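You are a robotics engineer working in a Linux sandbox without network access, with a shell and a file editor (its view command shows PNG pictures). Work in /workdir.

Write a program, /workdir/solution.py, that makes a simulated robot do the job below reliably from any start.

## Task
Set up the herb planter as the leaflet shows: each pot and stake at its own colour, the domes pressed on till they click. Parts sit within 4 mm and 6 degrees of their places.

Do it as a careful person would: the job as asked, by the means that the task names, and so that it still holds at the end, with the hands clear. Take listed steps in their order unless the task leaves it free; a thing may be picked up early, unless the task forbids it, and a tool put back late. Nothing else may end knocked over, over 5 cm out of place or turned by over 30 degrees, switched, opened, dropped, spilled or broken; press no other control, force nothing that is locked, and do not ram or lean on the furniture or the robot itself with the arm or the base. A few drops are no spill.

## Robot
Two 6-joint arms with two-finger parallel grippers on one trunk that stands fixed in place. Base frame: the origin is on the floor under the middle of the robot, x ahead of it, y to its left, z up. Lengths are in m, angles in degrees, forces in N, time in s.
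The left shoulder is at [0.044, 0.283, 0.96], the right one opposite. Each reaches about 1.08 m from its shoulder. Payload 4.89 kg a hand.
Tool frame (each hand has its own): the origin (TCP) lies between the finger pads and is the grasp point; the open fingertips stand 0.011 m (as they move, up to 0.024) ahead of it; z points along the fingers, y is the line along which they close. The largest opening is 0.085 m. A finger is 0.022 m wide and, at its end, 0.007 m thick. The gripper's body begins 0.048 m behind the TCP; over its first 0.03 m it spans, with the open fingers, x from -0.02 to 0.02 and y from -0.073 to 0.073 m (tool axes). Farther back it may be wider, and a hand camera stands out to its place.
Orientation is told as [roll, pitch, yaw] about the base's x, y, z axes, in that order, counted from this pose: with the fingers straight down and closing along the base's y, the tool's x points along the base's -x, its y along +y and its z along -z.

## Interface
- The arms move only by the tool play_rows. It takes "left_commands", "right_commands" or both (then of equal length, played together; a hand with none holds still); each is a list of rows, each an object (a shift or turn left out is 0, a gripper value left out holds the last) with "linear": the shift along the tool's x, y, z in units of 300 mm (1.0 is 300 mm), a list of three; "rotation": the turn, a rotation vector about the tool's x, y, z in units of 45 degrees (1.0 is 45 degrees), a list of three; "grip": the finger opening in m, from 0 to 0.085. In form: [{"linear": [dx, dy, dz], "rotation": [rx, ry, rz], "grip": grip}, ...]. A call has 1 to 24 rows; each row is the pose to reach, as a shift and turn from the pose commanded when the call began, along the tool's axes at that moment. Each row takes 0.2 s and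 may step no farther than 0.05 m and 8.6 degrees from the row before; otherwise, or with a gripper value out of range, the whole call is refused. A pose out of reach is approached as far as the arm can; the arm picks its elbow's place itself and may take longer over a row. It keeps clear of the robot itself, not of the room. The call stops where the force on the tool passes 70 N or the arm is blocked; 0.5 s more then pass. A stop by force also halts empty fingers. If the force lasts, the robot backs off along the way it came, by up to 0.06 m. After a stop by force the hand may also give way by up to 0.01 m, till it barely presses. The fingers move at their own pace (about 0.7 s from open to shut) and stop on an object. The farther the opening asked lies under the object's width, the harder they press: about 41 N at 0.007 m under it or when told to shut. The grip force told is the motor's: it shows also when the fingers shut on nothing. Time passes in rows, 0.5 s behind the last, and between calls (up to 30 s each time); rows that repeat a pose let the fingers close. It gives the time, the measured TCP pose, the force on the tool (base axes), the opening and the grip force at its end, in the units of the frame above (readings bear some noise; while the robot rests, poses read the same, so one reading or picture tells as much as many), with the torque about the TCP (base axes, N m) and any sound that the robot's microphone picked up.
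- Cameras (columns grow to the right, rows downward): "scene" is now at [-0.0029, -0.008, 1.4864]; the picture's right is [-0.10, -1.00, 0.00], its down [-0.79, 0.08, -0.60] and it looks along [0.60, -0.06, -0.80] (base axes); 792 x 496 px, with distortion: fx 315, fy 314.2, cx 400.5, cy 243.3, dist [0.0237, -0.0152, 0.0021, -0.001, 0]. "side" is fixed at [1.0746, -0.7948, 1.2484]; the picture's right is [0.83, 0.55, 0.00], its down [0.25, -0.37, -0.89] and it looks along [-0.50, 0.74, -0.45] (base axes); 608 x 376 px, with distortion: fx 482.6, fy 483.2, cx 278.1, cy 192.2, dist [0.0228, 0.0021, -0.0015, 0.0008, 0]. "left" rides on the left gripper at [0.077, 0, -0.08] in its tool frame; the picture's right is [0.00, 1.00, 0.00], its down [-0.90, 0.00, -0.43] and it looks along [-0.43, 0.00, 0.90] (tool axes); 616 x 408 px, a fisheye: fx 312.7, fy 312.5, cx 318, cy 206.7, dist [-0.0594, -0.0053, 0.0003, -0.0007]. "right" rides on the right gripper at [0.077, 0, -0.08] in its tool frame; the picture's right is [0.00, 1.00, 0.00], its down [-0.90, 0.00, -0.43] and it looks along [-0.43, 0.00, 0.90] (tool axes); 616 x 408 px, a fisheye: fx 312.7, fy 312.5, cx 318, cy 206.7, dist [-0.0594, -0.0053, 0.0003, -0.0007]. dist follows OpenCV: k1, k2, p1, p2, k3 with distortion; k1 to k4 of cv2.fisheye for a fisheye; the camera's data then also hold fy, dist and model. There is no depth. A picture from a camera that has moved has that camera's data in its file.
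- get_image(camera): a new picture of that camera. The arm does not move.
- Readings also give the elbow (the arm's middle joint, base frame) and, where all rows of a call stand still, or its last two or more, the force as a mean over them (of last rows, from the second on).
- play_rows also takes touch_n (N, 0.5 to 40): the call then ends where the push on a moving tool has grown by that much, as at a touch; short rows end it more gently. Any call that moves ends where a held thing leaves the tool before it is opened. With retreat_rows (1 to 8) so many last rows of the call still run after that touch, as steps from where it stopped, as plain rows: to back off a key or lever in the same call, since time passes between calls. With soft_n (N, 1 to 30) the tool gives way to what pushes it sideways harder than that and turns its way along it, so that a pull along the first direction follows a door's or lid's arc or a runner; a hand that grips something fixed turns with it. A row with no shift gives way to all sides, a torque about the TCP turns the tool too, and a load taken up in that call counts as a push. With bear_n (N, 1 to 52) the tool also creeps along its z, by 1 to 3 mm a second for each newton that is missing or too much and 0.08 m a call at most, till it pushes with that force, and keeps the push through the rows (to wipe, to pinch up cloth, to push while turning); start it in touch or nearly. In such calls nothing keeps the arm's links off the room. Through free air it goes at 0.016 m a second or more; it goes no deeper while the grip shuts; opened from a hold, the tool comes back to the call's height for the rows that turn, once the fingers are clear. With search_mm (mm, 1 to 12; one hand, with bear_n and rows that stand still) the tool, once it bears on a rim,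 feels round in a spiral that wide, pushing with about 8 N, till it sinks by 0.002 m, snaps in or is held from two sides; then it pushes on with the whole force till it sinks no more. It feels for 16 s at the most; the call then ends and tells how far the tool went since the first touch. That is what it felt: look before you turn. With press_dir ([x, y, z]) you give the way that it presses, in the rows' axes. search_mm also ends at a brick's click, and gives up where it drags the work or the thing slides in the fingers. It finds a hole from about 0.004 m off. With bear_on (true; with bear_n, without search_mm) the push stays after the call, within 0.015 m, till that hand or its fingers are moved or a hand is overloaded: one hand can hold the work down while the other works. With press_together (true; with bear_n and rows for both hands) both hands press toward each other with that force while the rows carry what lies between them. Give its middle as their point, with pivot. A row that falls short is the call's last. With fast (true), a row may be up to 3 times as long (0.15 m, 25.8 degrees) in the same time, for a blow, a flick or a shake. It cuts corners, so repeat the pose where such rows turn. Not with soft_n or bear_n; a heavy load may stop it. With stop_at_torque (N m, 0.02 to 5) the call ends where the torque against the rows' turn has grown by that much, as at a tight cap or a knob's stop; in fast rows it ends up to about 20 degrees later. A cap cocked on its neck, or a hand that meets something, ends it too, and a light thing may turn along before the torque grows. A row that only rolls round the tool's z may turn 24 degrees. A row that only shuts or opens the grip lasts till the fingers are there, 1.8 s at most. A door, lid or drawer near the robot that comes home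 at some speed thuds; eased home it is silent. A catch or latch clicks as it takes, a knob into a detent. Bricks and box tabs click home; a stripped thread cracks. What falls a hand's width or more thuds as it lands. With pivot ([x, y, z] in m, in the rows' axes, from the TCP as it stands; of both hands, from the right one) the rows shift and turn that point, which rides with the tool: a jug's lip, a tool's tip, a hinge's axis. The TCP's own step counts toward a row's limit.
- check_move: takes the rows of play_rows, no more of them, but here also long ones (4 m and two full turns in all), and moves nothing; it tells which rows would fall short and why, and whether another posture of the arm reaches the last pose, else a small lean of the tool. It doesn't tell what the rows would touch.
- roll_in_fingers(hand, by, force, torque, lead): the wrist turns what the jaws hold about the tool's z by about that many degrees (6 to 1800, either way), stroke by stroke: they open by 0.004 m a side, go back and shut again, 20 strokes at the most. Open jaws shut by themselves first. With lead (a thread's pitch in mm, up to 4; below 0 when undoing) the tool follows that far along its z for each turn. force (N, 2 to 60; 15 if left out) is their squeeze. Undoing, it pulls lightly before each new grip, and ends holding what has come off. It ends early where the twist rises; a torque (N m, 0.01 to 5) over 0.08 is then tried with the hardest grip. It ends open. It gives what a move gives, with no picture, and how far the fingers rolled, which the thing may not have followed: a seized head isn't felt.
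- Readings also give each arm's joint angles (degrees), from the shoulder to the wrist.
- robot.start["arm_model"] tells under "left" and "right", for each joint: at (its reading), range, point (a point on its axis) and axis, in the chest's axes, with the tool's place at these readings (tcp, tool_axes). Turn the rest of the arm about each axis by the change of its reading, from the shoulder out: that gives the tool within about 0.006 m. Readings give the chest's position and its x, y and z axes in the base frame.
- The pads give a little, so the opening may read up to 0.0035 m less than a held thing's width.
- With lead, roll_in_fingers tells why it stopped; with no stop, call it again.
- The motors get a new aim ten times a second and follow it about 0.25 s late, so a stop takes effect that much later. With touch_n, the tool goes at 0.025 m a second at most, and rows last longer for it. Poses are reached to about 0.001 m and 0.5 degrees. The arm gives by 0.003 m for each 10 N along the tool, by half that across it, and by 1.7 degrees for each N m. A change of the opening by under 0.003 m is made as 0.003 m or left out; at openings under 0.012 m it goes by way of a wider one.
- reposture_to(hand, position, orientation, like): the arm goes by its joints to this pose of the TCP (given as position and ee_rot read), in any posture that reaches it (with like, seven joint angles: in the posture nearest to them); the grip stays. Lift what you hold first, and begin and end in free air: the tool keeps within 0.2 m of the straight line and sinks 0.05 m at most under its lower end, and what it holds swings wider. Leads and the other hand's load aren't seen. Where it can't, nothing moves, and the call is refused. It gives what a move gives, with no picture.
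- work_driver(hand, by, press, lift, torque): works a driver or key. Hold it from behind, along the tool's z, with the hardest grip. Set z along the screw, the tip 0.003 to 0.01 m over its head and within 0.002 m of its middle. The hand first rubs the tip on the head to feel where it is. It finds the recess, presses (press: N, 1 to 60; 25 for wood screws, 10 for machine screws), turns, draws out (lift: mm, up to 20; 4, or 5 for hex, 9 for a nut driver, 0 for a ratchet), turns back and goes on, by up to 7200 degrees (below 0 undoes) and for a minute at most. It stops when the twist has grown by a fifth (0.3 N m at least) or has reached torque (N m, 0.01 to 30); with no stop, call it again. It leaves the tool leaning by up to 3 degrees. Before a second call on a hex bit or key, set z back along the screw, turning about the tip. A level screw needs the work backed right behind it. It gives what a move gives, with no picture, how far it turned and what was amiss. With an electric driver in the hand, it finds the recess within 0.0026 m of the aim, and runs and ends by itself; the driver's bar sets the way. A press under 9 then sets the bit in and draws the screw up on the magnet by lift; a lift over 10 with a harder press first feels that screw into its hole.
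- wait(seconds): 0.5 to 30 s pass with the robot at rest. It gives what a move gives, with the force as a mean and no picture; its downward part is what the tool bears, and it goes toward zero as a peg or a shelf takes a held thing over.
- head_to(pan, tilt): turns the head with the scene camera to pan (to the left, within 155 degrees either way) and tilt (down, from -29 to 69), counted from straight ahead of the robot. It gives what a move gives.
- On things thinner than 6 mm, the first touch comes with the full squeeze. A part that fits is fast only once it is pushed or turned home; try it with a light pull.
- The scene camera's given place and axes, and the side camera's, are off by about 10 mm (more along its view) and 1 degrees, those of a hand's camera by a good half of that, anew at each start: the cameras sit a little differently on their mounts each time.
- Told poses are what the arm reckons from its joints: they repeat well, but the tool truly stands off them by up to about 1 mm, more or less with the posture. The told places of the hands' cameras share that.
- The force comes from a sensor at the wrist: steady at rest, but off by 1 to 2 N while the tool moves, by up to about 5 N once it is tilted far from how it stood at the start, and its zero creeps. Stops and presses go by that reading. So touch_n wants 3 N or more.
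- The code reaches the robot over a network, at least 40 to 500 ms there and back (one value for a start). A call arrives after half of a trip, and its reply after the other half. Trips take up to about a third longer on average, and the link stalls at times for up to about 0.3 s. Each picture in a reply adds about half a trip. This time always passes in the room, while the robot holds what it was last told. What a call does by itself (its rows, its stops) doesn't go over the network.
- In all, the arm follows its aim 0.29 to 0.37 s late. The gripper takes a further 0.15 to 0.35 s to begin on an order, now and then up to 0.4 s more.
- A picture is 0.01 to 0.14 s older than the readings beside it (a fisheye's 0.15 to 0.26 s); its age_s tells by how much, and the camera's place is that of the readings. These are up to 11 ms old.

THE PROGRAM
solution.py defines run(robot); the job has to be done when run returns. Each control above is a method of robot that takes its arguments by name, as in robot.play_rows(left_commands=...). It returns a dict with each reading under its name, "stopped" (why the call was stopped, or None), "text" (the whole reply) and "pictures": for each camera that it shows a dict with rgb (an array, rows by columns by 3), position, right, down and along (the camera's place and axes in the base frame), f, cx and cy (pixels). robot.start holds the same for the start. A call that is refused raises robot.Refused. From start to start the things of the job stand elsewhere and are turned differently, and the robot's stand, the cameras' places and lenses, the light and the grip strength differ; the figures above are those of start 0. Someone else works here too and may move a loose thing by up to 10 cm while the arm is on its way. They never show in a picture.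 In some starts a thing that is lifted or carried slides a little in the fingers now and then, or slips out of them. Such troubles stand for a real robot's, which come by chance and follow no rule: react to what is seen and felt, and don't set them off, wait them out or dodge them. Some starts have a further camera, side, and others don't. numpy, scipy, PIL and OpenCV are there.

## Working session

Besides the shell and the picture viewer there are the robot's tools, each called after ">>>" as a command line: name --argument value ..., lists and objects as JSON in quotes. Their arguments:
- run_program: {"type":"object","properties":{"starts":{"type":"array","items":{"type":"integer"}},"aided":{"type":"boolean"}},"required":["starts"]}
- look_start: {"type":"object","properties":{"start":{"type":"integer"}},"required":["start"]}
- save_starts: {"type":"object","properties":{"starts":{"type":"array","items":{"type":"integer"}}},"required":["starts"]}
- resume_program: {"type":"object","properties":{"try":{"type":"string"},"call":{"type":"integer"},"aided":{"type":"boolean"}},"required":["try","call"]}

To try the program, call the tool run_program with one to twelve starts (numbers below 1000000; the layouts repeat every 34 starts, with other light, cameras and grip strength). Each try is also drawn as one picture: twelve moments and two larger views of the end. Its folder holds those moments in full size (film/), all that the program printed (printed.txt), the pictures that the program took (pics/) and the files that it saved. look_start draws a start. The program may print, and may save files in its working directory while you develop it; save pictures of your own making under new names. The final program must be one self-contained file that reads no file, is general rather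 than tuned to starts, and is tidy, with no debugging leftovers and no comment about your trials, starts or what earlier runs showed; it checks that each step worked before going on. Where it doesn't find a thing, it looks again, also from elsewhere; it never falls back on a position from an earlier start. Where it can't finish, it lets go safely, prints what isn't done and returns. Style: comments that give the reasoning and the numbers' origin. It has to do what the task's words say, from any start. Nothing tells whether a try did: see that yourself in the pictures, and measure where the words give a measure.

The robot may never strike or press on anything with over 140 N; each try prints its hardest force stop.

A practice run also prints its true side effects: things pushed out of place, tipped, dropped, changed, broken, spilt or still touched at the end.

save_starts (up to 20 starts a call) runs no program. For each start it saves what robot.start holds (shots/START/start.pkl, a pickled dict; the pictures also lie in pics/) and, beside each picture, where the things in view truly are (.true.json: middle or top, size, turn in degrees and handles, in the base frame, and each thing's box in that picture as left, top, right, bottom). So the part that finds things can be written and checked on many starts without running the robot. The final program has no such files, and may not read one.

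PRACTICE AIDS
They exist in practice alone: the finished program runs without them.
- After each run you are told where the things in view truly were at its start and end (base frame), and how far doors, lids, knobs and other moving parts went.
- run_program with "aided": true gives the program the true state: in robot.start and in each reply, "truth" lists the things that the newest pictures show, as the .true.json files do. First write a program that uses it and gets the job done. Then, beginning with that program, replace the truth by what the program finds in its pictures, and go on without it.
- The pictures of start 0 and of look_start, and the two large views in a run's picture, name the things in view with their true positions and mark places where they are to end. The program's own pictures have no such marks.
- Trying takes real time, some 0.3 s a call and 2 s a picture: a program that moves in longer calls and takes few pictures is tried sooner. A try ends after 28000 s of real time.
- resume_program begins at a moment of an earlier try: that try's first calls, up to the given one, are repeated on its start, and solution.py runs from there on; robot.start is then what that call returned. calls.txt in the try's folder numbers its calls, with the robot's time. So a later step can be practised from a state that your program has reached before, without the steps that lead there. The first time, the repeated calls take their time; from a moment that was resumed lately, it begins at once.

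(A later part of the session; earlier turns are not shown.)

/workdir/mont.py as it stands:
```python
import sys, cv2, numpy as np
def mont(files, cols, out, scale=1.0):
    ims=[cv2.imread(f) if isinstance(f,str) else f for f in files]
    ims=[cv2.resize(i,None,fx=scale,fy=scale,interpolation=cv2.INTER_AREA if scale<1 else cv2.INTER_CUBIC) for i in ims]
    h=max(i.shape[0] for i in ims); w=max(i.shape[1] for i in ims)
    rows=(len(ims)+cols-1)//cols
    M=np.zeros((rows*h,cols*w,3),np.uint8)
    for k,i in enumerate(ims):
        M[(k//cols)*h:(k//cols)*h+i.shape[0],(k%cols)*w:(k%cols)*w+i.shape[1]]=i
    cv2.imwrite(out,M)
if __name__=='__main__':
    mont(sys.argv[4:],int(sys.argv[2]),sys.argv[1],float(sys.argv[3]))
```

```bash
cd /workdir && cat src/c_vision.py
```

```text
# ------------------------------------------------------------------------------------ seeing

def balanced(rgb):
    """Takes out the colour cast, judged by the pixels that are grey or white under some light."""
    some = rgb[::6, ::6].reshape(-1, 3)
    red, green, blue = some.T
    grey = ((abs(2 * green - red - blue) < 0.15 * green) & (abs(red - blue) < 0.4 * green)
            & (green > 80) & (some.max(1) < 250))
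    return rgb / np.median(some[grey] / green[grey, None], 0) if grey.sum() > 100 else rgb


class View:
    """A picture with its camera. A hand camera's pose is corrected by its arm's mount."""

    def __init__(self, picture, arm=None, opening=85):
        self.rgb = balanced(picture["rgb"].astype(np.float32))
        axes = np.c_[picture["right"], picture["down"], picture["along"]]
        self.told = pose(np.multiply(picture["position"], 1000),
                         Rotation.from_matrix(axes).as_matrix())
        self.focal = np.array([picture["f"], picture.get("fy", picture["f"])])
        self.middle = np.array([picture["cx"], picture["cy"]])
        self.dist = np.r_[picture.get("dist", []), np.zeros(5)]
        self.fisheye = picture.get("model") == "fisheye"
        self.arm, self.opening = arm, int(round(opening))

    @property
    def camera(self):
        return self.told @ self.arm.mount if self.arm else self.told

    def pixels(self, q):
        """The pixels of points that are given in the camera's frame (OpenCV's lens models)."""
        k = self.dist
        if self.fisheye:
            r = np.hypot(q[..., 0], q[..., 1]) + 1e-9
            t = np.arctan2(r, q[..., 2]).clip(0, 1.4)  # farther out the lens model folds back
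            xy = q[..., :2] * (t * np.polyval([k[3], k[2], k[1], k[0], 1], t * t) / r)[..., None]
        else:
            x, y = np.moveaxis(q[..., :2] / q[..., 2:].clip(1), -1, 0).clip(-2, 2)
            r2 = x * x + y * y
            g = np.polyval([k[4], k[1], k[0], 1], r2)
            xy = np.stack([x * g + 2 * k[2] * x * y + k[3] * (r2 + 2 * x * x),
                           y * g + k[2] * (r2 + 2 * y * y) + 2 * k[3] * x * y], -1)
        return xy * self.focal + self.middle

    def project(self, points):
        return self.pixels(apply(inv(self.camera), points))

    def inside(self, px):
        ok = ((px > 4) & (px < np.array(self.rgb.shape[1::-1]) - 5)).all(-1)
        # A fisheye's picture goes dark about 305 px from its middle.
        return ok & (norm(px - self.middle, axis=-1) < 295) if self.fisheye else ok

    def sample(self, px, blur=0):
        rgb = cv2.GaussianBlur(self.rgb, (0, 0), blur) if blur else self.rgb
        grid = px.reshape(len(px), -1, 2).astype(np.float32)
        out = cv2.remap(rgb, grid, None, cv2.INTER_LINEAR, borderMode=cv2.BORDER_REPLICATE)
        return out.reshape(px.shape[:-1] + (3,))

    def sees(self, points, others=()):
        """Whether points are in the picture and not behind the fingers or the other things."""
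        ok = self.inside(self.project(points))
        if self.arm:
            others = [*others, (gripper(self.opening), self.told @ inv(CAMERA))]
        eye = self.camera[:3, 3]
        for shape, T in others:
            back = inv(T)
            ok[ok] = ~shape.hides(apply(back, points[ok]), apply(back, eye), 1.0)
        return ok


# The hand camera in the tool frame, as the robot tells it.
CAMERA = shift(77, 0, -79.5) @ turn(Y, -25.48) @ turn(Z, 90)


def outline(view, shape, T, others):
    """The bits of a shape's edges that should show in a view, and their kinds: 2 for marks,
    1 for the outline against the background, and 0 for creases and edges before the thing's
    own body, which may be faint."""
    eye = apply(inv(T), view.camera[:3, 3])
    middle, _, n1, n2, _ = shape.bits.transpose(1, 0, 2)
    front1, front2 = (((eye - middle) * n).sum(1) > 0 for n in (n1, n2))
    keep = (front1 != front2) | front1 & ((n1 * n2).sum(1) < 0.5)
    keep[keep] = ~shape.hides(middle[keep], eye, -0.2)
    keep[keep] = view.sees(apply(T, middle[keep]), others)
    beside = (middle + unit(n1 + n2) / 2)[keep]
    plain = (front1 != front2)[keep] & (shape.printed[keep] | ~shape.hides(beside, 2 * beside - eye, 0))
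    bits = shape.bits[keep]
    bits[~plain, 4] = 0
    return bits, plain * (1 + shape.printed[keep])


def edge_peaks(view, bits, T, reach):
    """Looks across each bit for colour steps. Gives its outward normal in the picture, the
    offsets and strengths (0 to 1) of the strongest steps, and its weight (less under 6 px)."""
    middle, along, n1, n2, tone = bits.transpose(1, 0, 2)
    px = view.project(apply(T, middle))
    along = view.project(apply(T, middle + along / 2)) - view.project(apply(T, middle - along / 2))
    normal = unit(along)[:, ::-1] * (1, -1)
    outward = view.project(apply(T, middle + unit(n1 + n2) * 0.1)) - px
    normal *= np.where((normal * outward).sum(1) < 0, -1, 1)[:, None]
    offsets = np.arange(-reach - 2, reach + 2.1, 0.5)
    lines = px[:, None] + offsets[:, None] * normal[:, None]
    profile = np.mean([view.sample(lines + along[:, None] * f) for f in (-.4, -.2, 0, .2, .4)], 0)
    slope = 2 * ndimage.gaussian_filter1d(profile, 1.5, axis=1, order=1, mode="nearest")
    slope = np.where(tone.any(1)[:, None], -(slope * tone[:, None]).sum(2), norm(slope, axis=2))
    slope *= 150 / (profile.mean((1, 2)) + 30)[:, None]  # steps count alike in light and shade
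    before, here, after = slope[:, 3:-5], slope[:, 4:-4], slope[:, 5:-3]
    height = np.where((here > before) & (here >= after), here - 1, 0).clip(0)  # 1: the grain
    exact = offsets[4:-4] + (after - before) / (4 * (2 * here - before - after).clip(1e-6))
    best = np.argsort(-height, 1)[:, :2 + int(reach) // 4]
    height, exact = (np.take_along_axis(a, best, 1) for a in (height, exact))
    return normal, exact.clip(-reach, reach), height / (height + 6), (norm(along, axis=1) / 6).clip(0, 1)


class Fit:
    """Moves a shape till its edges lie on the colour steps in the views.

    spread tells how far the guess may be off, along and about the axes of the frame pivot.
    Unless toned, any colour step counts, as it has to for a pot on a ring of its own colour.
    With mount_spread the camera's mount is fitted as well. The results are pose, mount,
    length (how many bits of edge should show), share (how much of that is there, 0 to 1),
    quality (stricter: outline and marks both have to be there) and support (the quality in
    each view).
    """

    SWELL = 0.4  # px by which blur and glare may shift all of an outline outward or inward

    def __init__(self, views, shape, guess, spread, pivot=None, others=(), toned=True,
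                 mount_spread=(0,) * 6):
        self.views, self.shape, self.guess = views, shape, guess
        self.others, self.toned = others, toned
        self.pivot = guess @ pose(shape.centre) if pivot is None else pivot
        spread = np.r_[spread, mount_spread]
        self.basis = np.diag(spread)[spread > 0]
        x = np.zeros(len(self.basis))
        for wide in (True, False, False):
            x = self.improve(x, wide)
        self.pose, self.mount = self.placed(x)

    def placed(self, x):
        move = x @ self.basis
        return self.pivot @ step(move[:6]) @ inv(self.pivot) @ self.guess, step(move[6:])

    def improve(self, x, wide):
        places = [self.placed(x + d) for d in np.r_[[0 * x], np.eye(len(x)) * 0.01]]
        rows = []
        for k, view in enumerate(self.views):
            poses = [view.camera @ inv(view.camera @ mount) @ T for T, mount in places]
            bits, kind = outline(view, self.shape, poses[0], self.others)
            bits[:, 4] *= self.toned
            if len(bits) > 2:
                px = np.array([view.project(apply(T, bits[:, 0])) for T in poses])
                rows.append(((px[1:] - px[0]) / 0.01, k, bits, kind, poses[0]))
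        self.length, self.share, self.quality, self.support = 0, 0, 0, np.zeros(len(self.views))
        if not rows:
            return x
        # The first search reaches as far as twice the spread carries the edges.
        carry = np.median(np.concatenate([norm(row[0], axis=0).max(1) for row in rows]))
        reach = np.clip(2 * carry, 4, 40).round() if wide else 3
        found = []
        for motion, k, bits, kind, T in rows:
            normal, offset, strength, size = edge_peaks(self.views[k], bits, T, reach)
            found.append((np.c_[(motion * normal).sum(2).T, self.SWELL * (kind > 0)], offset,
                          strength * size[:, None], size, kind, np.full(len(bits), k)))
        J, offset, strength, size, kind, index = map(np.concatenate, zip(*found))
        # Each try is drawn toward the steps near it, by a pull that narrows to 0.7 px.
        x = np.r_[x, 0]
        tries = np.random.default_rng(0).normal(size=(64 if wide else 1, len(x)))
        tries[0] = 0
        for width in np.geomspace(max(reach / 5, 1.2), 0.7, 12 if wide else 6):
            near = strength * np.exp(-0.5 * ((offset - (tries @ J.T)[..., None]) / width) ** 2)
            weight, target = near.max(2), offset[np.arange(len(J)), near.argmax(2)]
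            weight /= 2 * width ** 2
            A = (J.T * weight[:, None]) @ J + np.eye(len(x))
            tries = np.linalg.solve(A, ((weight * target) @ J - x)[..., None])[..., 0]
        match = near.max(2)
        best = np.argmax(match.sum(1) - ((x + tries) ** 2).sum(1))

        def rate(chosen):
            groups = [chosen & (kind == k) for k in (1, 2)]
            shares = [match[best, g].sum() / size[g].sum() for g in groups if size[g].sum() > 3]
            return np.prod(shares) ** (1 / len(shares)) if shares else 0

        # Three more bits that count as missing keep a few lucky ones from proving anything.
        self.length = size[kind > 0].sum()
        self.share = match[best, kind > 0].sum() / (self.length + 3)
        self.quality = rate(index >= 0)
        self.support = np.array([rate(index == k) for k in range(len(self.views))])
        return (x + tries[best])[:-1]


CELL = 3  # mm; about one pixel of the head camera on the table


def cue(rgb, name):
    """How much each colour looks like the name: one of TONE, "light" or "dark"."""
    if name not in TONE:
        return np.log(rgb.min(-1).clip(110)) if name == "light" else -np.log(rgb[..., 1:].mean(-1) + 10)
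    likeness = unit(rgb - rgb.mean(-1, keepdims=True)) @ np.array(list(TONE.values())).T
    hue = (likeness.argmax(-1) == list(TONE).index(name)) & (likeness.max(-1) > 0.9)
    return hue * ((np.ptp(rgb, axis=-1) / (rgb.max(-1) + 10) - 0.3) / 0.2).clip(0, 1)


def level_grid(centre, half):
    line = np.arange(-(half // CELL), half // CELL + 1) * CELL
    return np.stack(np.meshgrid(line, line, [0], indexing="ij"), -1)[:, :, 0] + centre


def cue_map(views, name, grid, others=()):
    """The views' mean cue on a level grid. Only things at that height line up in all views."""
    total, count = np.zeros((2,) + grid.shape[:2])
    coarse = grid[::4, ::4]
    for view in views:
        seen = view.sees(coarse.reshape(-1, 3), others).reshape(coarse.shape[:2])
        seen = np.kron(ndimage.binary_erosion(seen), np.ones((4, 4)))[:len(grid), :len(grid)]
        # Steep, near views count most: in them a thing hides little beside it.
        way = view.camera[:3, 3] - grid
        weight = seen * (way[..., 2].clip(0) / (way ** 2).sum(-1)) ** 4
        total += weight * cue(view.sample(view.project(grid)), name)
        count += weight
    if count.any():
        total = np.where(count > 0, total / count.clip(1e-30), total.sum() / count.sum())
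    return total.astype(np.float32)


def peaks(score, count, apart):
    tops = np.argwhere(score == ndimage.maximum_filter(score, 2 * apart // CELL + 1))
    return [tuple(p) for p in tops[np.argsort(-score[tuple(tops.T)])[:count]]]


def spot_deck(view, centre, half):
    """Finds the row of four coloured rings. Its length in the picture gives its height."""
    grid = level_grid(centre, half)
    ring = (abs(norm(level_grid(0, 36), axis=-1) - 27) < 7).astype(np.float32)
    maps = {colour: cv2.filter2D(cue_map([view], colour, grid), -1, ring / ring.sum())
            for colour in RING_X}
    best, found = 0.1, None  # a ring fills about half of its band
    for green, red in itertools.product(peaks(maps["green"], 8, 30), peaks(maps["red"], 8, 30)):
        row = np.subtract(red, green) / (RING_X["red"] - RING_X["green"])
        middle, scale = np.add(red, green) / 2, 1 / (CELL * norm(row) + 1e-9)
        score = min(maps[c][tuple(np.round(middle + x * row).astype(int))]
                    for c, x in RING_X.items())
        if score > best and 0.75 < scale < 1.3:
            eye = view.camera[:3, 3]
            place = eye + scale * ((grid[green] + grid[red]) / 2 - eye)
            best, found = score, (pose(place) @ turn(Z, np.degrees(np.arctan2(row[1], row[0])))
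                                  @ shift(y=-RING_Y))
    return found


def spot(views, shape, name, rest, heights, headings, centre, half, others):
    """Likely poses of a shape that lies as in rest, turned to one of the headings: where its
    level cut stands out from the band round it on all its long sides. Seen aslant, an upright
    thing smears out to opposite sides at its lowest and highest cut; what is left is its own."""
    grids = [level_grid((*centre[:2], height), half) for height in heights]
    seen = np.min([cue_map(views, name, grid, others) for grid in grids], 0)
    patch = level_grid(Z * np.mean(heights), shape.radius + 15)
    rest = shift(*-apply(rest, shape.centre)[:2]) @ rest
    scores = []
    for yaw in headings:
        inside = shape.distance(apply(inv(turn(Z, yaw) @ rest), patch.reshape(-1, 3))) < 1.5
        inside = inside.reshape(patch.shape[:2])
        away, nearest = ndimage.distance_transform_edt(~ndimage.binary_fill_holes(inside), CELL,
                                                       return_indices=True)
        dx, dy = np.indices(inside.shape) - nearest
        side = np.round((np.degrees(np.arctan2(dy, dx)) - yaw) / 90) % 4
        bands = [(away > 4) & (away < 13) & (side == k) for k in range(4)]
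        scores.append(np.min([cv2.filter2D(seen, -1, inside / inside.sum() - band / band.sum())
                              for band in bands if band.sum() > 0.1 * np.sum(bands)], 0))
    score, which = np.max(scores, 0), np.argmax(scores, 0)
    return [(score[p], shift(*grids[0][p][:2]) @ turn(Z, headings[which[p]]) @ rest)
            for p in peaks(score, 200, 18) if score[p] > 0.05]


@functools.lru_cache(None)
def silhouettes(shape):
    """The shape's outline from 600 directions, each as 32 points with their outward normals."""
    k = np.arange(600) + 0.5
    height, around = 1 - k / 300, k * np.pi * (3 - np.sqrt(5))  # evenly spread by the golden angle
    ways = np.c_[np.sqrt(1 - height ** 2)[:, None] * np.c_[np.cos(around), np.sin(around)], height]
    table = []
    for way in ways:
        middle, along, n1, n2, _ = shape.bits[~shape.printed].transpose(1, 0, 2)
        across = np.cross(along, way)
        across *= np.sign((across * (n1 + n2)).sum(1))[:, None]
        keep = (n1 @ way > 0) != (n2 @ way > 0)
        keep[keep] = ~shape.hides((middle + unit(across) - 500 * way)[keep], 1e5 * way, 0)
        run = np.cumsum(norm(across, axis=1) * keep)
        chosen = np.searchsorted(run, (np.arange(32) + 0.5) / 32 * run[-1])
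        table.append((middle[chosen], unit(across[chosen])))
    return KDTree(ways), np.array(table, np.float32)


def contrast(view, shape, tone, axes, places, reach):
    """For many poses at once: how much the colours so many mm inside and outside of the
    shape's outline differ (toward the tone, if there is one), from -1 to 1."""
    ways, table = silhouettes(shape)
    eyes = np.einsum("nij,ni->nj", axes, view.camera[:3, 3] - places) - shape.centre
    points, outward = (table[ways.query(unit(eyes))[1]] @ axes[:, None].swapaxes(2, 3)).swapaxes(0, 1)
    px = [view.project(points + side * reach * outward + places[:, None]) for side in (-1, 1)]
    inner, outer = (view.sample(p, 0.7 * reach) for p in px)  # a millimetre is about a pixel
    change = (inner - outer) * 150 / ((inner + outer).mean(2, keepdims=True) / 2 + 30)
    change = change @ tone if tone.any() else norm(change, axis=2)
    return (view.inside(px[0]) * change / (abs(change) + 15)).mean(1)


def swarm(views, shape, name, spots, floor, rest=None):
    """Likely poses of a shape with its middle near one of the spots. It may lie any way round,
    or else as in rest, with any heading. Random poses are strewn where the cue stands out; the
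    best are bred on while the blur narrows."""
    rng, size, weight = np.random.default_rng(0), min(shape.spans.min(), 22), 0
    for view in views:
        near, far = (ndimage.gaussian_filter(cue(view.rgb, name), r) for r in (size / 2, 2 * size))
        weight += ndimage.map_coordinates((near - far).clip(0, 0.2), view.project(spots).T[::-1], order=0)
    weight = (weight / len(views) + 0.02) ** 2
    freedom = np.ones(6) if rest is None else np.array((1, 1, 0, 0, 0, 1))
    centres = rng.choice(spots, 30000, p=weight / weight.sum()) + rng.normal(0, 3, (30000, 3)) * freedom[:3]
    turns, spots = Rotation.random(len(centres), random_state=0), KDTree(spots)
    if rest is not None:
        turns = Rotation.from_rotvec(np.outer(rng.uniform(-np.pi, np.pi, len(centres)), Z))
        turns *= Rotation.from_matrix(rest[:3, :3])
    tone = TONE.get(name, LIGHT * (name == "light"))
    for families, reach in zip(np.geomspace(200, 16, 20).astype(int), np.geomspace(5, 1.2, 20)):
        axes = turns.as_matrix()
        places = centres - axes @ shape.centre
        lowest = places[:, 2] + (axes[:, 2] @ shape.points[::5].T).min(1)
        score = np.mean([contrast(view, shape, tone, axes, places, reach) for view in views], 0)
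        score -= 0.03 * ((floor - lowest).clip(0) + (spots.query(centres)[0] - 8).clip(0))
        # Poses that are like a better one, or near it, make room for rivals.
        traits, best = np.c_[centres, axes[:, :, 2] * shape.spans[0]], []
        for _ in range(families):
            best.append(score.argmax())
            score -= norm(traits - traits[best[-1]], axis=1) < 12
            score -= 0.02 * (norm(centres - centres[best[-1]], axis=1) < 30)
        parents = np.repeat(best, 20)
        noise = rng.normal(size=(len(parents), 6)) * rng.uniform(0.2, 1.2, (len(parents), 1)) * reach
        noise[::20] = 0
        centres, turns = centres[parents] + noise[:, :3] * freedom[:3], turns[parents]
        turns = Rotation.from_rotvec(turns.apply(noise[:, 3:] / shape.spans) * freedom[3:]) * turns
    return [pose(places[k], axes[k]) for k in best]
```

```bash
cd /workdir && cat dev.py; cat mkdev.sh; cat mkfinal.py; ls runs/029_start107; ls runs/029_start107/pics | tr '\n' ' '
```

```text
import glob,pickle,json,time,os
src=''.join(open(f).read() for f in sorted(glob.glob('/workdir/src/[a-y]_*.py')))
exec(compile(src,'sol','exec'))
from mont import mont
def heading(T):
    return np.degrees(np.arctan2(T[1, 0], T[0, 0]))


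def level(T):
    """The same place and heading, standing upright."""
    return pose(T[:3, 3]) @ turn(Z, heading(T))


np.set_printoptions(suppress=True,precision=2,linewidth=170)
class FA:
    def __init__(s,m=None): s.mount=np.eye(4) if m is None else m
def draw(v,shape,T,others=(),zoom=4,pad=14,size=None,lines=True):
    b,pl=outline(v,shape,T,others); c=v.project(apply(T,shape.points))
    ok=v.inside(c); c=c[ok] if ok.any() else np.array([[300,200.]])
    lo=np.maximum(c.min(0)-pad,0).astype(int); hi=np.minimum(c.max(0)+pad,v.rgb.shape[1::-1]).astype(int)
    if size: zoom=size/max(hi-lo)
    im=cv2.resize(v.rgb[lo[1]:hi[1],lo[0]:hi[0],::-1].clip(0,255).astype(np.uint8),None,fx=zoom,fy=zoom,interpolation=cv2.INTER_CUBIC)
    if lines:
        for m,a,q in zip(b[:,0],b[:,1],pl):
            p=((v.project(apply(T,[m-a*.2,m+a*.2]))-lo+.5)*zoom-.5)*16
            cv2.line(im,tuple(p[0].astype(int)),tuple(p[1].astype(int)),(255,255,0) if q else (255,0,255),1,cv2.LINE_AA,4)
    return im
K2=shift(575,-125,0)@turn(Z,-45)
def show(T,K=K2):
    L=inv(K)@T; return f'{L[:3,3]} r{rotvec(L)}'
A2={'left':FA(),'right':FA()}
def L(n,run='005_start2',h=None,op=85):
    d=pickle.load(open(f'runs/{run}/{n}.pkl','rb'))
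    h=h or ('right' if n[:4] in('calR','gaug','mast','dome') else 'left')
    v=View(d['pic'],A2[h],op); v.name=n; return v
if os.path.exists('/workdir/m2.pkl'):
    for h,m in pickle.load(open('/workdir/m2.pkl','rb')).items(): A2[h].mount=m

def load(run):
    d=pickle.load(open(f'/workdir/runs/{run}/dev.pkl','rb'))
    d['arms']={h:FA(m) for h,m in d['mounts'].items()}
    class VS:
        def __getitem__(s,i):
            if isinstance(i,(list,range,tuple)): return [s[k] for k in i]
            sh=d['shots'][i]; p=dict(sh['pic']); p['rgb']=cv2.imread(f'/workdir/runs/{run}/'+sh['file'])[...,::-1]
            v=View(p,d['arms'].get(sh['camera']),sh.get('opening',85)); v.index=i; v.tool=sh.get('tool'); return v
    d['v']=VS()
    return d
def tile(ims,name='v/a.png',cols=4):
    H=max(i.shape[0] for i in ims)+4;W=max(i.shape[1] for i in ims)+4;n=len(ims);out=np.zeros(((n+cols-1)//cols*H,cols*W,3),np.uint8)
    for k,i in enumerate(ims): out[k//cols*H:k//cols*H+i.shape[0],k%cols*W:k%cols*W+i.shape[1]]=i
    cv2.imwrite(name,out)
def truths(d):
    T={}
    for sh in d['shots'][:22]:
        for t in sh['truth'] or []: T[(t['name'],tuple(t['centre']))]=t
    return list(T.values())
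NAMES = {'green': 'basil', 'yellow': 'dill', 'purple': 'thyme', 'red': 'cress'}
def terr(part,T,tr,K):
    n=part.name.split()
    key = 'clear dome' if n[0] == 'dome' else {'deck': 'pot deck', 'gauge': 'water gauge', 'mast': 'lamp mast', 'lamp': 'grow lamp', 'tank': 'none'}.get(n[0]) or NAMES[n[0]] + (' seedling pot' if n[1] == 'pot' else ' stake')
    c = apply(T, {'pot': (0, 0, 35), 'deck': (0, 0, 4)}.get(n[-1] if n[0] != 'dome' else '', part.shape.centre))
    m=[x for x in tr if x['name']==key]
    if not m: return np.zeros(3),None
    x=min(m,key=lambda x:norm(np.multiply(x['centre'],1e3)-c))
    return K[:3,:3].T@(c-np.multiply(x['centre'],1e3)),x
def fakejob(d):
    class R: start=d['start']
    j=Job(R)
    for a in j.arms: a.mount=d['mounts'][a.side]
    return j
#!/bin/sh
cd /workdir; cat src/[a-z]_*.py > solution.py
import glob,re,ast
s=''.join(open(f).read() for f in sorted(glob.glob('src/[a-y]_*.py')))
s=s.replace('def note(*what):\n    pass\n\n\n','')
s=''.join(l for l in s.splitlines(True) if not re.match(r'\s*(note\(|shares = fit\.share)',l))
open('solution.py','w').write(s.rstrip()+'\n')
tree=ast.parse(s); names=[n.id for n in ast.walk(tree) if isinstance(n,ast.Name) and isinstance(n.ctx,ast.Load)]+[n.attr for n in ast.walk(tree) if isinstance(n,ast.Attribute) and isinstance(n.ctx,ast.Load)]
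defs=[n.name for n in ast.walk(tree) if isinstance(n,(ast.FunctionDef,ast.ClassDef))]+[n.id for n in ast.walk(tree) if isinstance(n,ast.Name) and isinstance(n.ctx,ast.Store)]+[n.attr for n in ast.walk(tree) if isinstance(n,ast.Attribute) and isinstance(n.ctx,ast.Store)]
print('unused:',sorted({d for d in defs if d not in names}))
print('lines',s.count('\n'),'long:',[(i+1,len(l)) for i,l in enumerate(s.splitlines()) if len(l)>110])
print('words:',re.findall(r'(?i)\b(?:note|truth|trial|debug|DEV|earlier|practice|pickle|open\()\w*',s))
calls.txt
film
film.png
pics
printed.txt
solution.py
000_left.json 000_left.png 000_right.json 000_right.png 000_scene.json 000_scene.png 000_side.json 000_side.png 008_left.json 008_left.png 012_left.json 012_left.png 015_left.json 015_left.png 019_left.json 019_left.png 022_left.json 022_left.png 027_left.json 027_left.png 031_left.json 031_left.png 035_left.json 035_left.png 040_right.json 040_right.png 044_right.json 044_right.png 048_right.json 048_right.png 053_right.json 053_right.png 056_right.json 056_right.png 062_right.json 062_right.png 065_right.json 065_right.png 070_right.json 070_right.png 075_right.json 075_right.png 079_right.json 079_right.png 082_right.json 082_right.png 086_right.json 086_right.png 089_right.json 089_right.png 093_right.json 093_right.png 096_right.json 096_right.png 099_right.json 099_right.png 103_right.json 103_right.png 107_right.json 107_right.png 115_right.json 115_right.png 121_right.json 121_right.png 124_right.json 124_right.png 132_right.json 132_right.png 139_right.json 139_right.png 142_right.json 142_right.png 150_right.json 150_right.png 156_right.json 156_right.png 159_right.json 159_right.png 172_right.json 172_right.png 175_right.json 175_right.png 178_right.json 178_right.png 182_right.json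 182_right.png 186_right.json 186_right.png 193_right.json 193_right.png 199_right.json 199_right.png 203_right.json 203_right.png 216_right.json 216_right.png 219_right.json 219_right.png 222_right.json 222_right.png 226_right.json 226_right.png 230_right.json 230_right.png 233_right.json 233_right.png 236_right.json 236_right.png 239_right.json 239_right.png 243_right.json 243_right.png 247_right.json 247_right.png 250_right.json 250_right.png 253_right.json 253_right.png 256_right.json 256_right.png 259_right.json 259_right.png 263_right.json 263_right.png 266_right.json 266_right.png 269_right.json 269_right.png 272_right.json 272_right.png 276_right.json 276_right.png 279_right.json 279_right.png 282_right.json 282_right.png 285_right.json 285_right.png 288_right.json 288_right.png 291_right.json 291_right.png 294_right.json 294_right.png 297_right.json 297_right.png 301_right.json 301_right.png 304_right.json 304_right.png 307_right.json 307_right.png 310_right.json 310_right.png 314_right.json 314_right.png 317_right.json 317_right.png 320_right.json 320_right.png 323_right.json 323_right.png 327_right.json 327_right.png 330_right.json 330_right.png 333_right.json 333_right.png 336_right.json 336_right.png 339_right.json 339_right.png 342_right.json 342_right.png 345_right.json 345_right.png 348_right.json 348_right.png 352_right.json 352_right.png 355_right.json 355_right.png 358_right.json 358_right.png 361_right.json 361_right.png 365_right.json 365_right.png 368_right.json 368_right.png 371_right.json 371_right.png 374_right.json 374_right.png 378_right.json 378_right.png 381_right.json 381_right.png 384_right.json 384_right.png 387_right.json 387_right.png 390_right.json 390_right.png 393_right.json 393_right.png 396_right.json 396_right.png 399_right.json 399_right.png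 403_right.json 403_right.png 406_right.json 406_right.png 409_right.json 409_right.png 412_right.json 412_right.png 
```

```bash
cd /workdir && sed -n 158,228p runs/029_start107/calls.txt | cut -c1-150; python - <<'E'
import cv2,numpy as np
ims=[cv2.imread(f'runs/029_start107/pics/{n}_right.png') for n in (172,175,178,182,186,193,199,203,216,219,222,226)]
for i,n in zip(ims,(172,175,178,182,186,193,199,203,216,219,222,226)): cv2.putText(i,str(n),(5,25),0,0.8,(0,255,255),2)
cv2.imwrite('v/a.png',np.vstack([np.hstack(ims[k:k+3]) for k in range(0,12,3)]))
E
```

```text
158 328.2 s play_rows
159 329.4 s play_rows
160 330.9 s play_rows
161 332.0 s play_rows
162 337.4 s play_rows
163 337.4 s get_image
164 339.0 s play_rows
165 342.7 s play_rows
166 344.7 s play_rows
167 347.0 s play_rows
168 347.1 s get_image
169 358.9 s check_move
170 362.6 s play_rows
171 362.7 s get_image
172 363.8 s play_rows
173 367.4 s play_rows
174 368.5 s play_rows
175 370.0 s play_rows
176 371.1 s play_rows
177 376.3 s play_rows
178 378.1 s play_rows
179 379.4 s play_rows
180 381.7 s play_rows
181 381.9 s check_move
182 386.5 s play_rows
183 386.6 s get_image
184 386.9 s check_move
185 392.2 s play_rows
186 392.3 s get_image
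187 392.6 s check_move
188 397.5 s play_rows
189 397.6 s get_image
190 397.9 s check_move
191 402.8 s play_rows
192 402.9 s get_image
193 429.6 s check_move
194 433.9 s play_rows
195 434.0 s get_image
196 434.3 s check_move
197 437.7 s play_rows
198 437.8 s get_image
199 438.1 s check_move
200 443.4 s play_rows
201 443.5 s get_image
202 443.8 s check_move
203 448.7 s play_rows
204 448.8 s get_image
205 449.0 s check_move
206 454.0 s play_rows
207 454.0 s get_image
208 484.2 s check_move
209 488.5 s play_rows
210 488.6 s get_image
211 489.0 s check_move
212 492.3 s play_rows
213 492.4 s get_image
214 492.8 s check_move
215 498.1 s play_rows
216 498.2 s get_image
217 498.5 s check_move
218 503.4 s play_rows
219 503.5 s get_image
220 503.8 s check_move
221 508.8 s play_rows
222 508.9 s get_image
223 539.0 s check_move
224 544.4 s play_rows
225 544.5 s get_image
226 544.8 s check_move
227 550.1 s play_rows
228 550.2 s get_image
```

View /workdir/v/a.png

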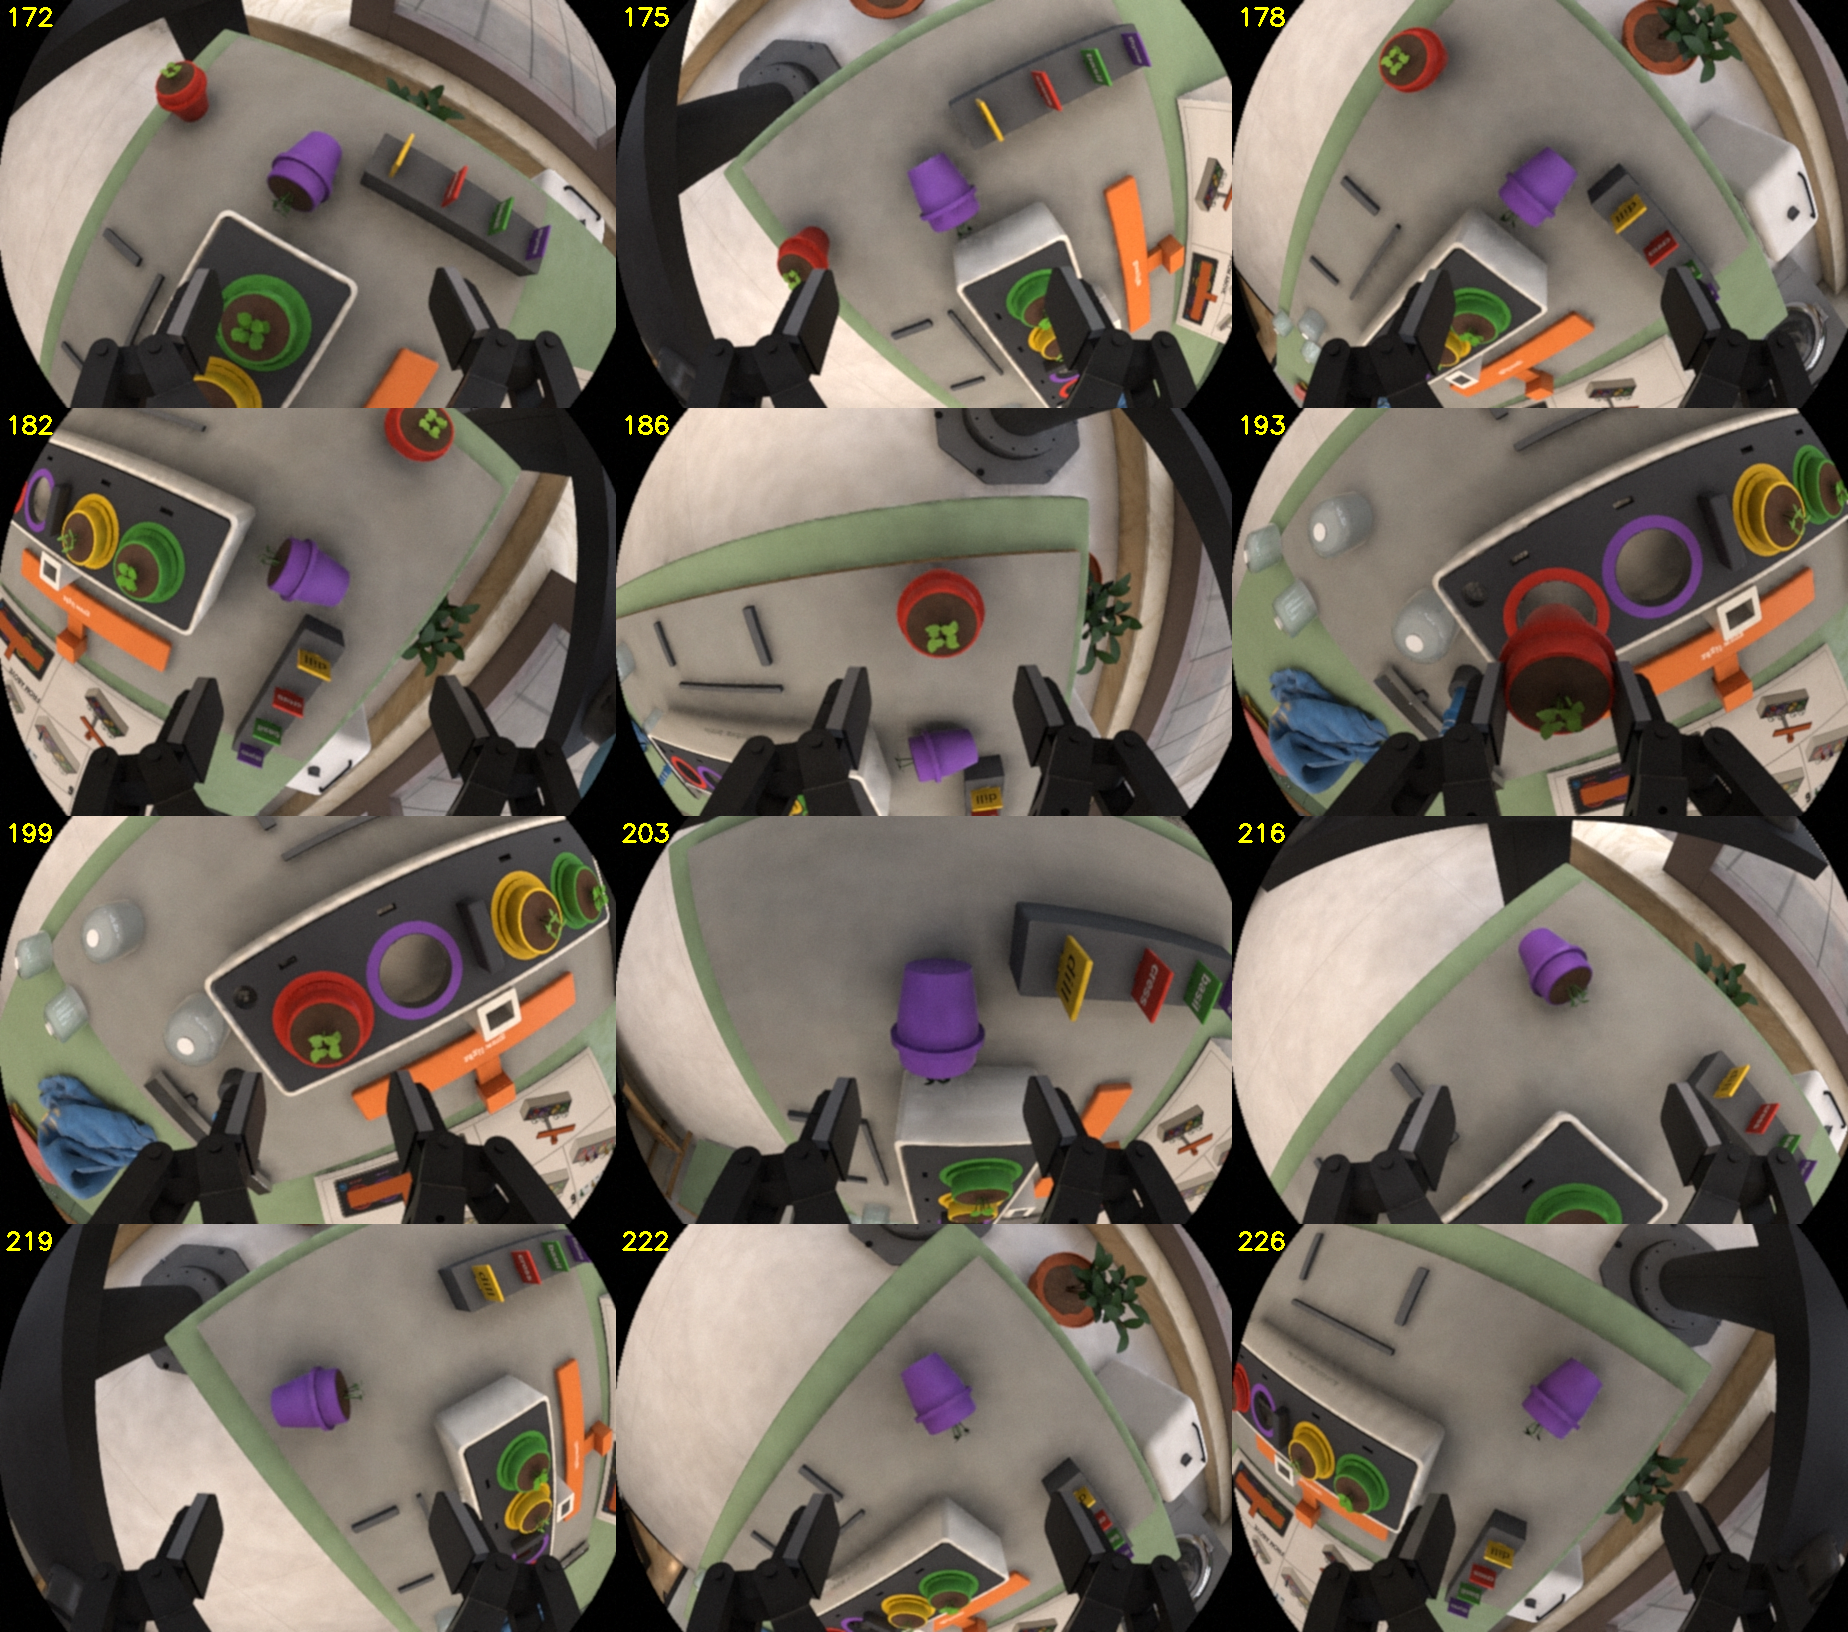

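```bash
cd /workdir && python - <<'E'
import cv2,numpy as np
N=(230,233,236,239,243,247,250,253,256,259,263,266)
ims=[cv2.imread(f'runs/029_start107/pics/{n}_right.png') for n in N]
for i,n in zip(ims,N): cv2.putText(i,str(n),(5,25),0,0.8,(0,255,255),2)
cv2.imwrite('v/a.png',np.vstack([np.hstack(ims[k:k+3]) for k in range(0,12,3)]))
E
cat runs/029_start107/pics/230_right.json; sed -n 1,189p src/d_arm.py
```

```text
{"position": [0.442, 0.0233, 0.9431], "right": [-0.5335, 0.8297, 0.1641], "down": [0.8291, 0.5514, -0.0925], "along": [-0.1672, 0.0866, -0.9821], "f": 312.7, "cx": 318.0, "cy": 206.7, "fy": 312.5, "dist": [-0.0594, -0.0053, 0.0003, -0.0007], "model": "fisheye", "age_s": 0.2}# ------------------------------------------------------------------------------------ moving

class Trouble(Exception):
    """A step didn't work out, and may be tried again."""


class Lost(Exception):
    """Trying again is of no use."""


def raised(T, by):
    return shift(z=by) @ T


class Arm:
    """One arm with its gripper and camera."""

    def __init__(self, robot, side):
        self.robot, self.side = robot, side
        self.mount = np.eye(4)
        self.heard_snap = False
        self.barred = []  # tool poses that turned out to be blocked
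        self.read(robot.start)
        model = robot.start["arm_model"][side]
        used = [0, 1, 3, 4, 5, 6]  # the model's third joint is a dummy
        chest = pose(np.multiply(robot.start["chest position"], 1000),
                     np.transpose(robot.start["chest axes"]))
        self.zero, self.limits = np.array(model["at"])[used], np.array(model["range"])[used]
        self.pivots = apply(chest, np.multiply(model["point"], 1000)[used])
        self.axes = unit(np.array(model["axis"])[used] @ chest[:3, :3].T)
        self.rest = chest @ pose(np.multiply(model["tcp"], 1000), np.transpose(model["tool_axes"]))

    def read(self, reply):
        side = self.side
        axes = Rotation.from_euler("xyz", reply[side + "_ee_rot"], degrees=True).as_matrix()
        self.tool = pose(np.multiply(reply[side + "_position"], 1000), axes) @ DOWN
        self.opening = 1000 * reply[side + "_opening"]
        self.force = np.array(reply[side + "_contact_force"])
        self.joints = np.delete(reply[side + "_joint angles"], 2)
        self.heard_snap |= any(line.startswith("heard") and "snap" in line
                               for line in reply["text"].splitlines())

    def forward(self, joints):
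        """For rows of joint angles: the tool's poses, and the joints' places and axes."""
        T = np.tile(np.eye(4), (len(joints), 1, 1))
        places, axes = [], []
        for pivot, axis, change in zip(self.pivots, self.axes, (joints - self.zero).T):
            places.append(T[:, :3, :3] @ pivot + T[:, :3, 3])
            axes.append(T[:, :3, :3] @ axis)
            link = np.tile(np.eye(4), (len(joints), 1, 1))
            link[:, :3, :3] = Rotation.from_rotvec(np.outer(change, axis), degrees=True).as_matrix()
            link[:, :3, 3] = pivot - link[:, :3, :3] @ pivot
            T = T @ link
        return T @ self.rest, np.stack(places, 1), np.stack(axes, 1)

    def solve(self, poses):
        """Joint angles for tool poses, elbow up and hand down, and which of them are usable."""
        poses = np.array(poses)
        out = poses[:, :2, 3] - self.pivots[0, :2]
        q = np.tile([0.0, 10, 90, 100, 90, 0], (len(poses), 1))
        # The arms are mirror images; each hand stands some 14 degrees inside its arm's plane.
        way = np.sign(self.axes[0, 2])
        q[:, 0] = way * np.degrees(np.arctan2(out[:, 1], out[:, 0])) - 14
        q[:, 5] = q[:, 0] - way * np.degrees(np.arctan2(-poses[:, 0, 1], poses[:, 1, 1]))
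        for _ in range(20):
            T, places, axes = self.forward(q)
            twist = Rotation.from_matrix(poses[:, :3, :3] @ T[:, :3, :3].transpose(0, 2, 1))
            # 300 mm, the hand's length, makes turns comparable with shifts.
            error = np.c_[poses[:, :3, 3] - T[:, :3, 3], 300 * twist.as_rotvec()]
            J = np.concatenate([np.cross(axes, T[:, None, :3, 3] - places), 300 * axes], 2)
            change = np.linalg.solve(J @ J.transpose(0, 2, 1) + 100 * np.eye(6), J @ error[..., None])
            q += np.degrees(change[..., 0]).clip(-25, 25)
            q[:, 2] = q[:, 2].clip(*self.limits[2])
        q[:, 5] = (q[:, 5] + 180) % 360 - 180
        usable = ((q > self.limits[:, 0] + 6) & (q < self.limits[:, 1] - 6)).all(1)
        return q, usable & (norm(error, axis=1) < 1) & (abs(q[:, 4] - 90) < 60)

    def strain(self, poses):
        """What speaks against these tool poses: infinite out of reach, else little where the
        elbow is neither stretched nor folded and the wrist is near the middle of its roll."""
        poses = np.array(poses)
        q, usable = self.solve(poses)
        cost = 0.2 * (abs(q[:, 2] - 85) - 40).clip(0) + 0.02 * abs(q[:, 5])
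        cost += 0.6 * (-q[:, 1] - 12).clip(0)  # no camera sees where an elbow swings back to
        # The other arm parks at 45 degrees; hand and wrist stay 400 mm before its plane.
        other = self.pivots[0] * (1, -1, 1)
        for points in (poses[:, :3, 3], poses[:, :3, 3] - 240 * poses[:, :3, 2]):
            usable &= (points - other) @ unit(X + Y * np.sign(self.pivots[0, 1])) > 400
        for T in self.barred:
            apart = norm((poses - T)[:, :3, 3], axis=1) / 60 + norm((poses - T)[:, :3, :3], axis=(1, 2))
            cost += np.where(apart < 0.15, np.inf, 20 * (1 - apart).clip(0))
        return np.where(usable, cost, np.inf)

    def links(self, tool):
        """Points along the forearm and the wrist; their housings reach 65 mm from these."""
        places = self.forward(self.solve([tool])[0])[1][0]
        return np.concatenate([np.linspace(a, b, 8) for a, b in zip(places[2:], places[3:])])

    def route(self, start, goal, pace):
        """Poses on the straight way between two, pace mm or a quarter as many degrees apart.
        The tool turns as it would with the joints moving evenly, so that the wrist never runs
        into the end of its roll."""
        q = self.solve([start, goal])[0]
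        rough = self.forward(np.linspace(*q, 13))[0]
        turned = max(norm(rotvec(inv(a) @ b)) for a, b in zip(rough, rough[1:])) * 12
        n = int(max(norm((goal - start)[:3, 3]), 4.4 * turned) / pace) + 2
        poses = self.forward(np.linspace(*q, n))[0]
        poses[:, :3, 3] = np.linspace(start[:3, 3], goal[:3, 3], n)
        return [start, *poses[1:-1], goal]

    def rows(self, poses, grip=None):
        fingers = {} if grip is None else {"grip": float(np.clip(grip, 0, 85)) / 1000}
        rows, spin = [], np.zeros(3)
        for T in inv(self.tool) @ np.array(poses):
            # Past half a turn the rotation vector has to grow on instead of flipping over.
            spin = min(rotvec(T), rotvec(T) - 360 * unit(rotvec(T)), key=lambda r: norm(r - spin))
            rows.append({"linear": (T[:3, 3] / 300).tolist(), "rotation": (spin / 45).tolist(), **fingers})
        return {self.side + "_commands": rows}

    def can(self, *goals):
        """Asks the robot whether the arm gets to one or two poses in turn, each from above."""
        poses = []
        for start, goal in zip((self.tool, *goals), goals):
            poses += [*self.route(raised(start, 60), raised(goal, 60), 200), goal]
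        try:
            return "fall short" not in self.robot.check_move(**self.rows(poses))["text"]
        except self.robot.Refused:
            return False

    def play(self, poses, grip=None, **options):
        """Plays tool poses as rows. Gives why it stopped early, or None."""
        for first in range(0, len(poses), 24):
            try:
                reply = self.robot.play_rows(**self.rows(poses[first:first + 24], grip), **options)
            except self.robot.Refused as refusal:
                return str(refusal)
            self.read(reply)
            if reply["stopped"] or "out of reach" in reply["text"]:
                return reply["stopped"] or "out of reach"
        return None

    def move(self, *waypoints, pace=40, settle=0, **options):
        """Goes straight from pose to pose, pace mm and at most 7.5 degrees a row."""
        poses, last = [], self.tool
        for T in waypoints:
            leg = inv(last) @ T
            six = np.r_[leg[:3, 3], rotvec(leg)]
            n = int(max(norm(six[:3]) / pace, norm(six[3:]) / 7.5)) + 1
            poses += [last @ step(six * k / n) for k in range(1, n + 1)]
            last = T
        return self.play(poses + [last] * settle, **options)

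    def go(self, *waypoints, **options):
        """A move through free air. If it is blocked, the hand goes back the way it came."""
        def apart(T):
            return norm((T - self.tool)[:3, 3]) + 2 * norm(rotvec(inv(T) @ self.tool))

        way = [self.tool, *waypoints]
        why = self.move(*waypoints, **options)
        if why and "left the tool" in why:
            raise Trouble("the part slipped out of the fingers")
        if why or apart(way[-1]) > 15:
            self.barred.append(way[-1])
            self.move(*way[max(0, np.argmin([apart(T) for T in way]) - 1)::-1], pace=20)
            raise Trouble(f"the {self.side} arm was held up")

    def feel(self, goal, force=4):
        """Moves gently till it touches (3 mm rows; 4 N is just over the sensor's drift).
        Gives how far it stayed short of the goal."""
        self.move(goal, pace=3, touch_n=force)
        return norm((self.tool - goal)[:3, 3])

    def grip(self, opening):
        self.play([self.tool], grip=opening)

    def holds(self, grasp):
        # The pads give by up to 3.5 mm; empty fingers shut to the opening asked.
        return max(grasp.width - 4, grasp.squeeze + 1) < self.opening < grasp.width + 3

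    def release(self, opening):
        """Opens just so far and draws the fingers straight back."""
        self.grip(opening)
        self.move(self.tool @ shift(z=-60), pace=15, settle=3)

    def look(self):
        picture = self.robot.get_image(camera=self.side)["pictures"][self.side]
        return View(picture, self, self.opening)
```

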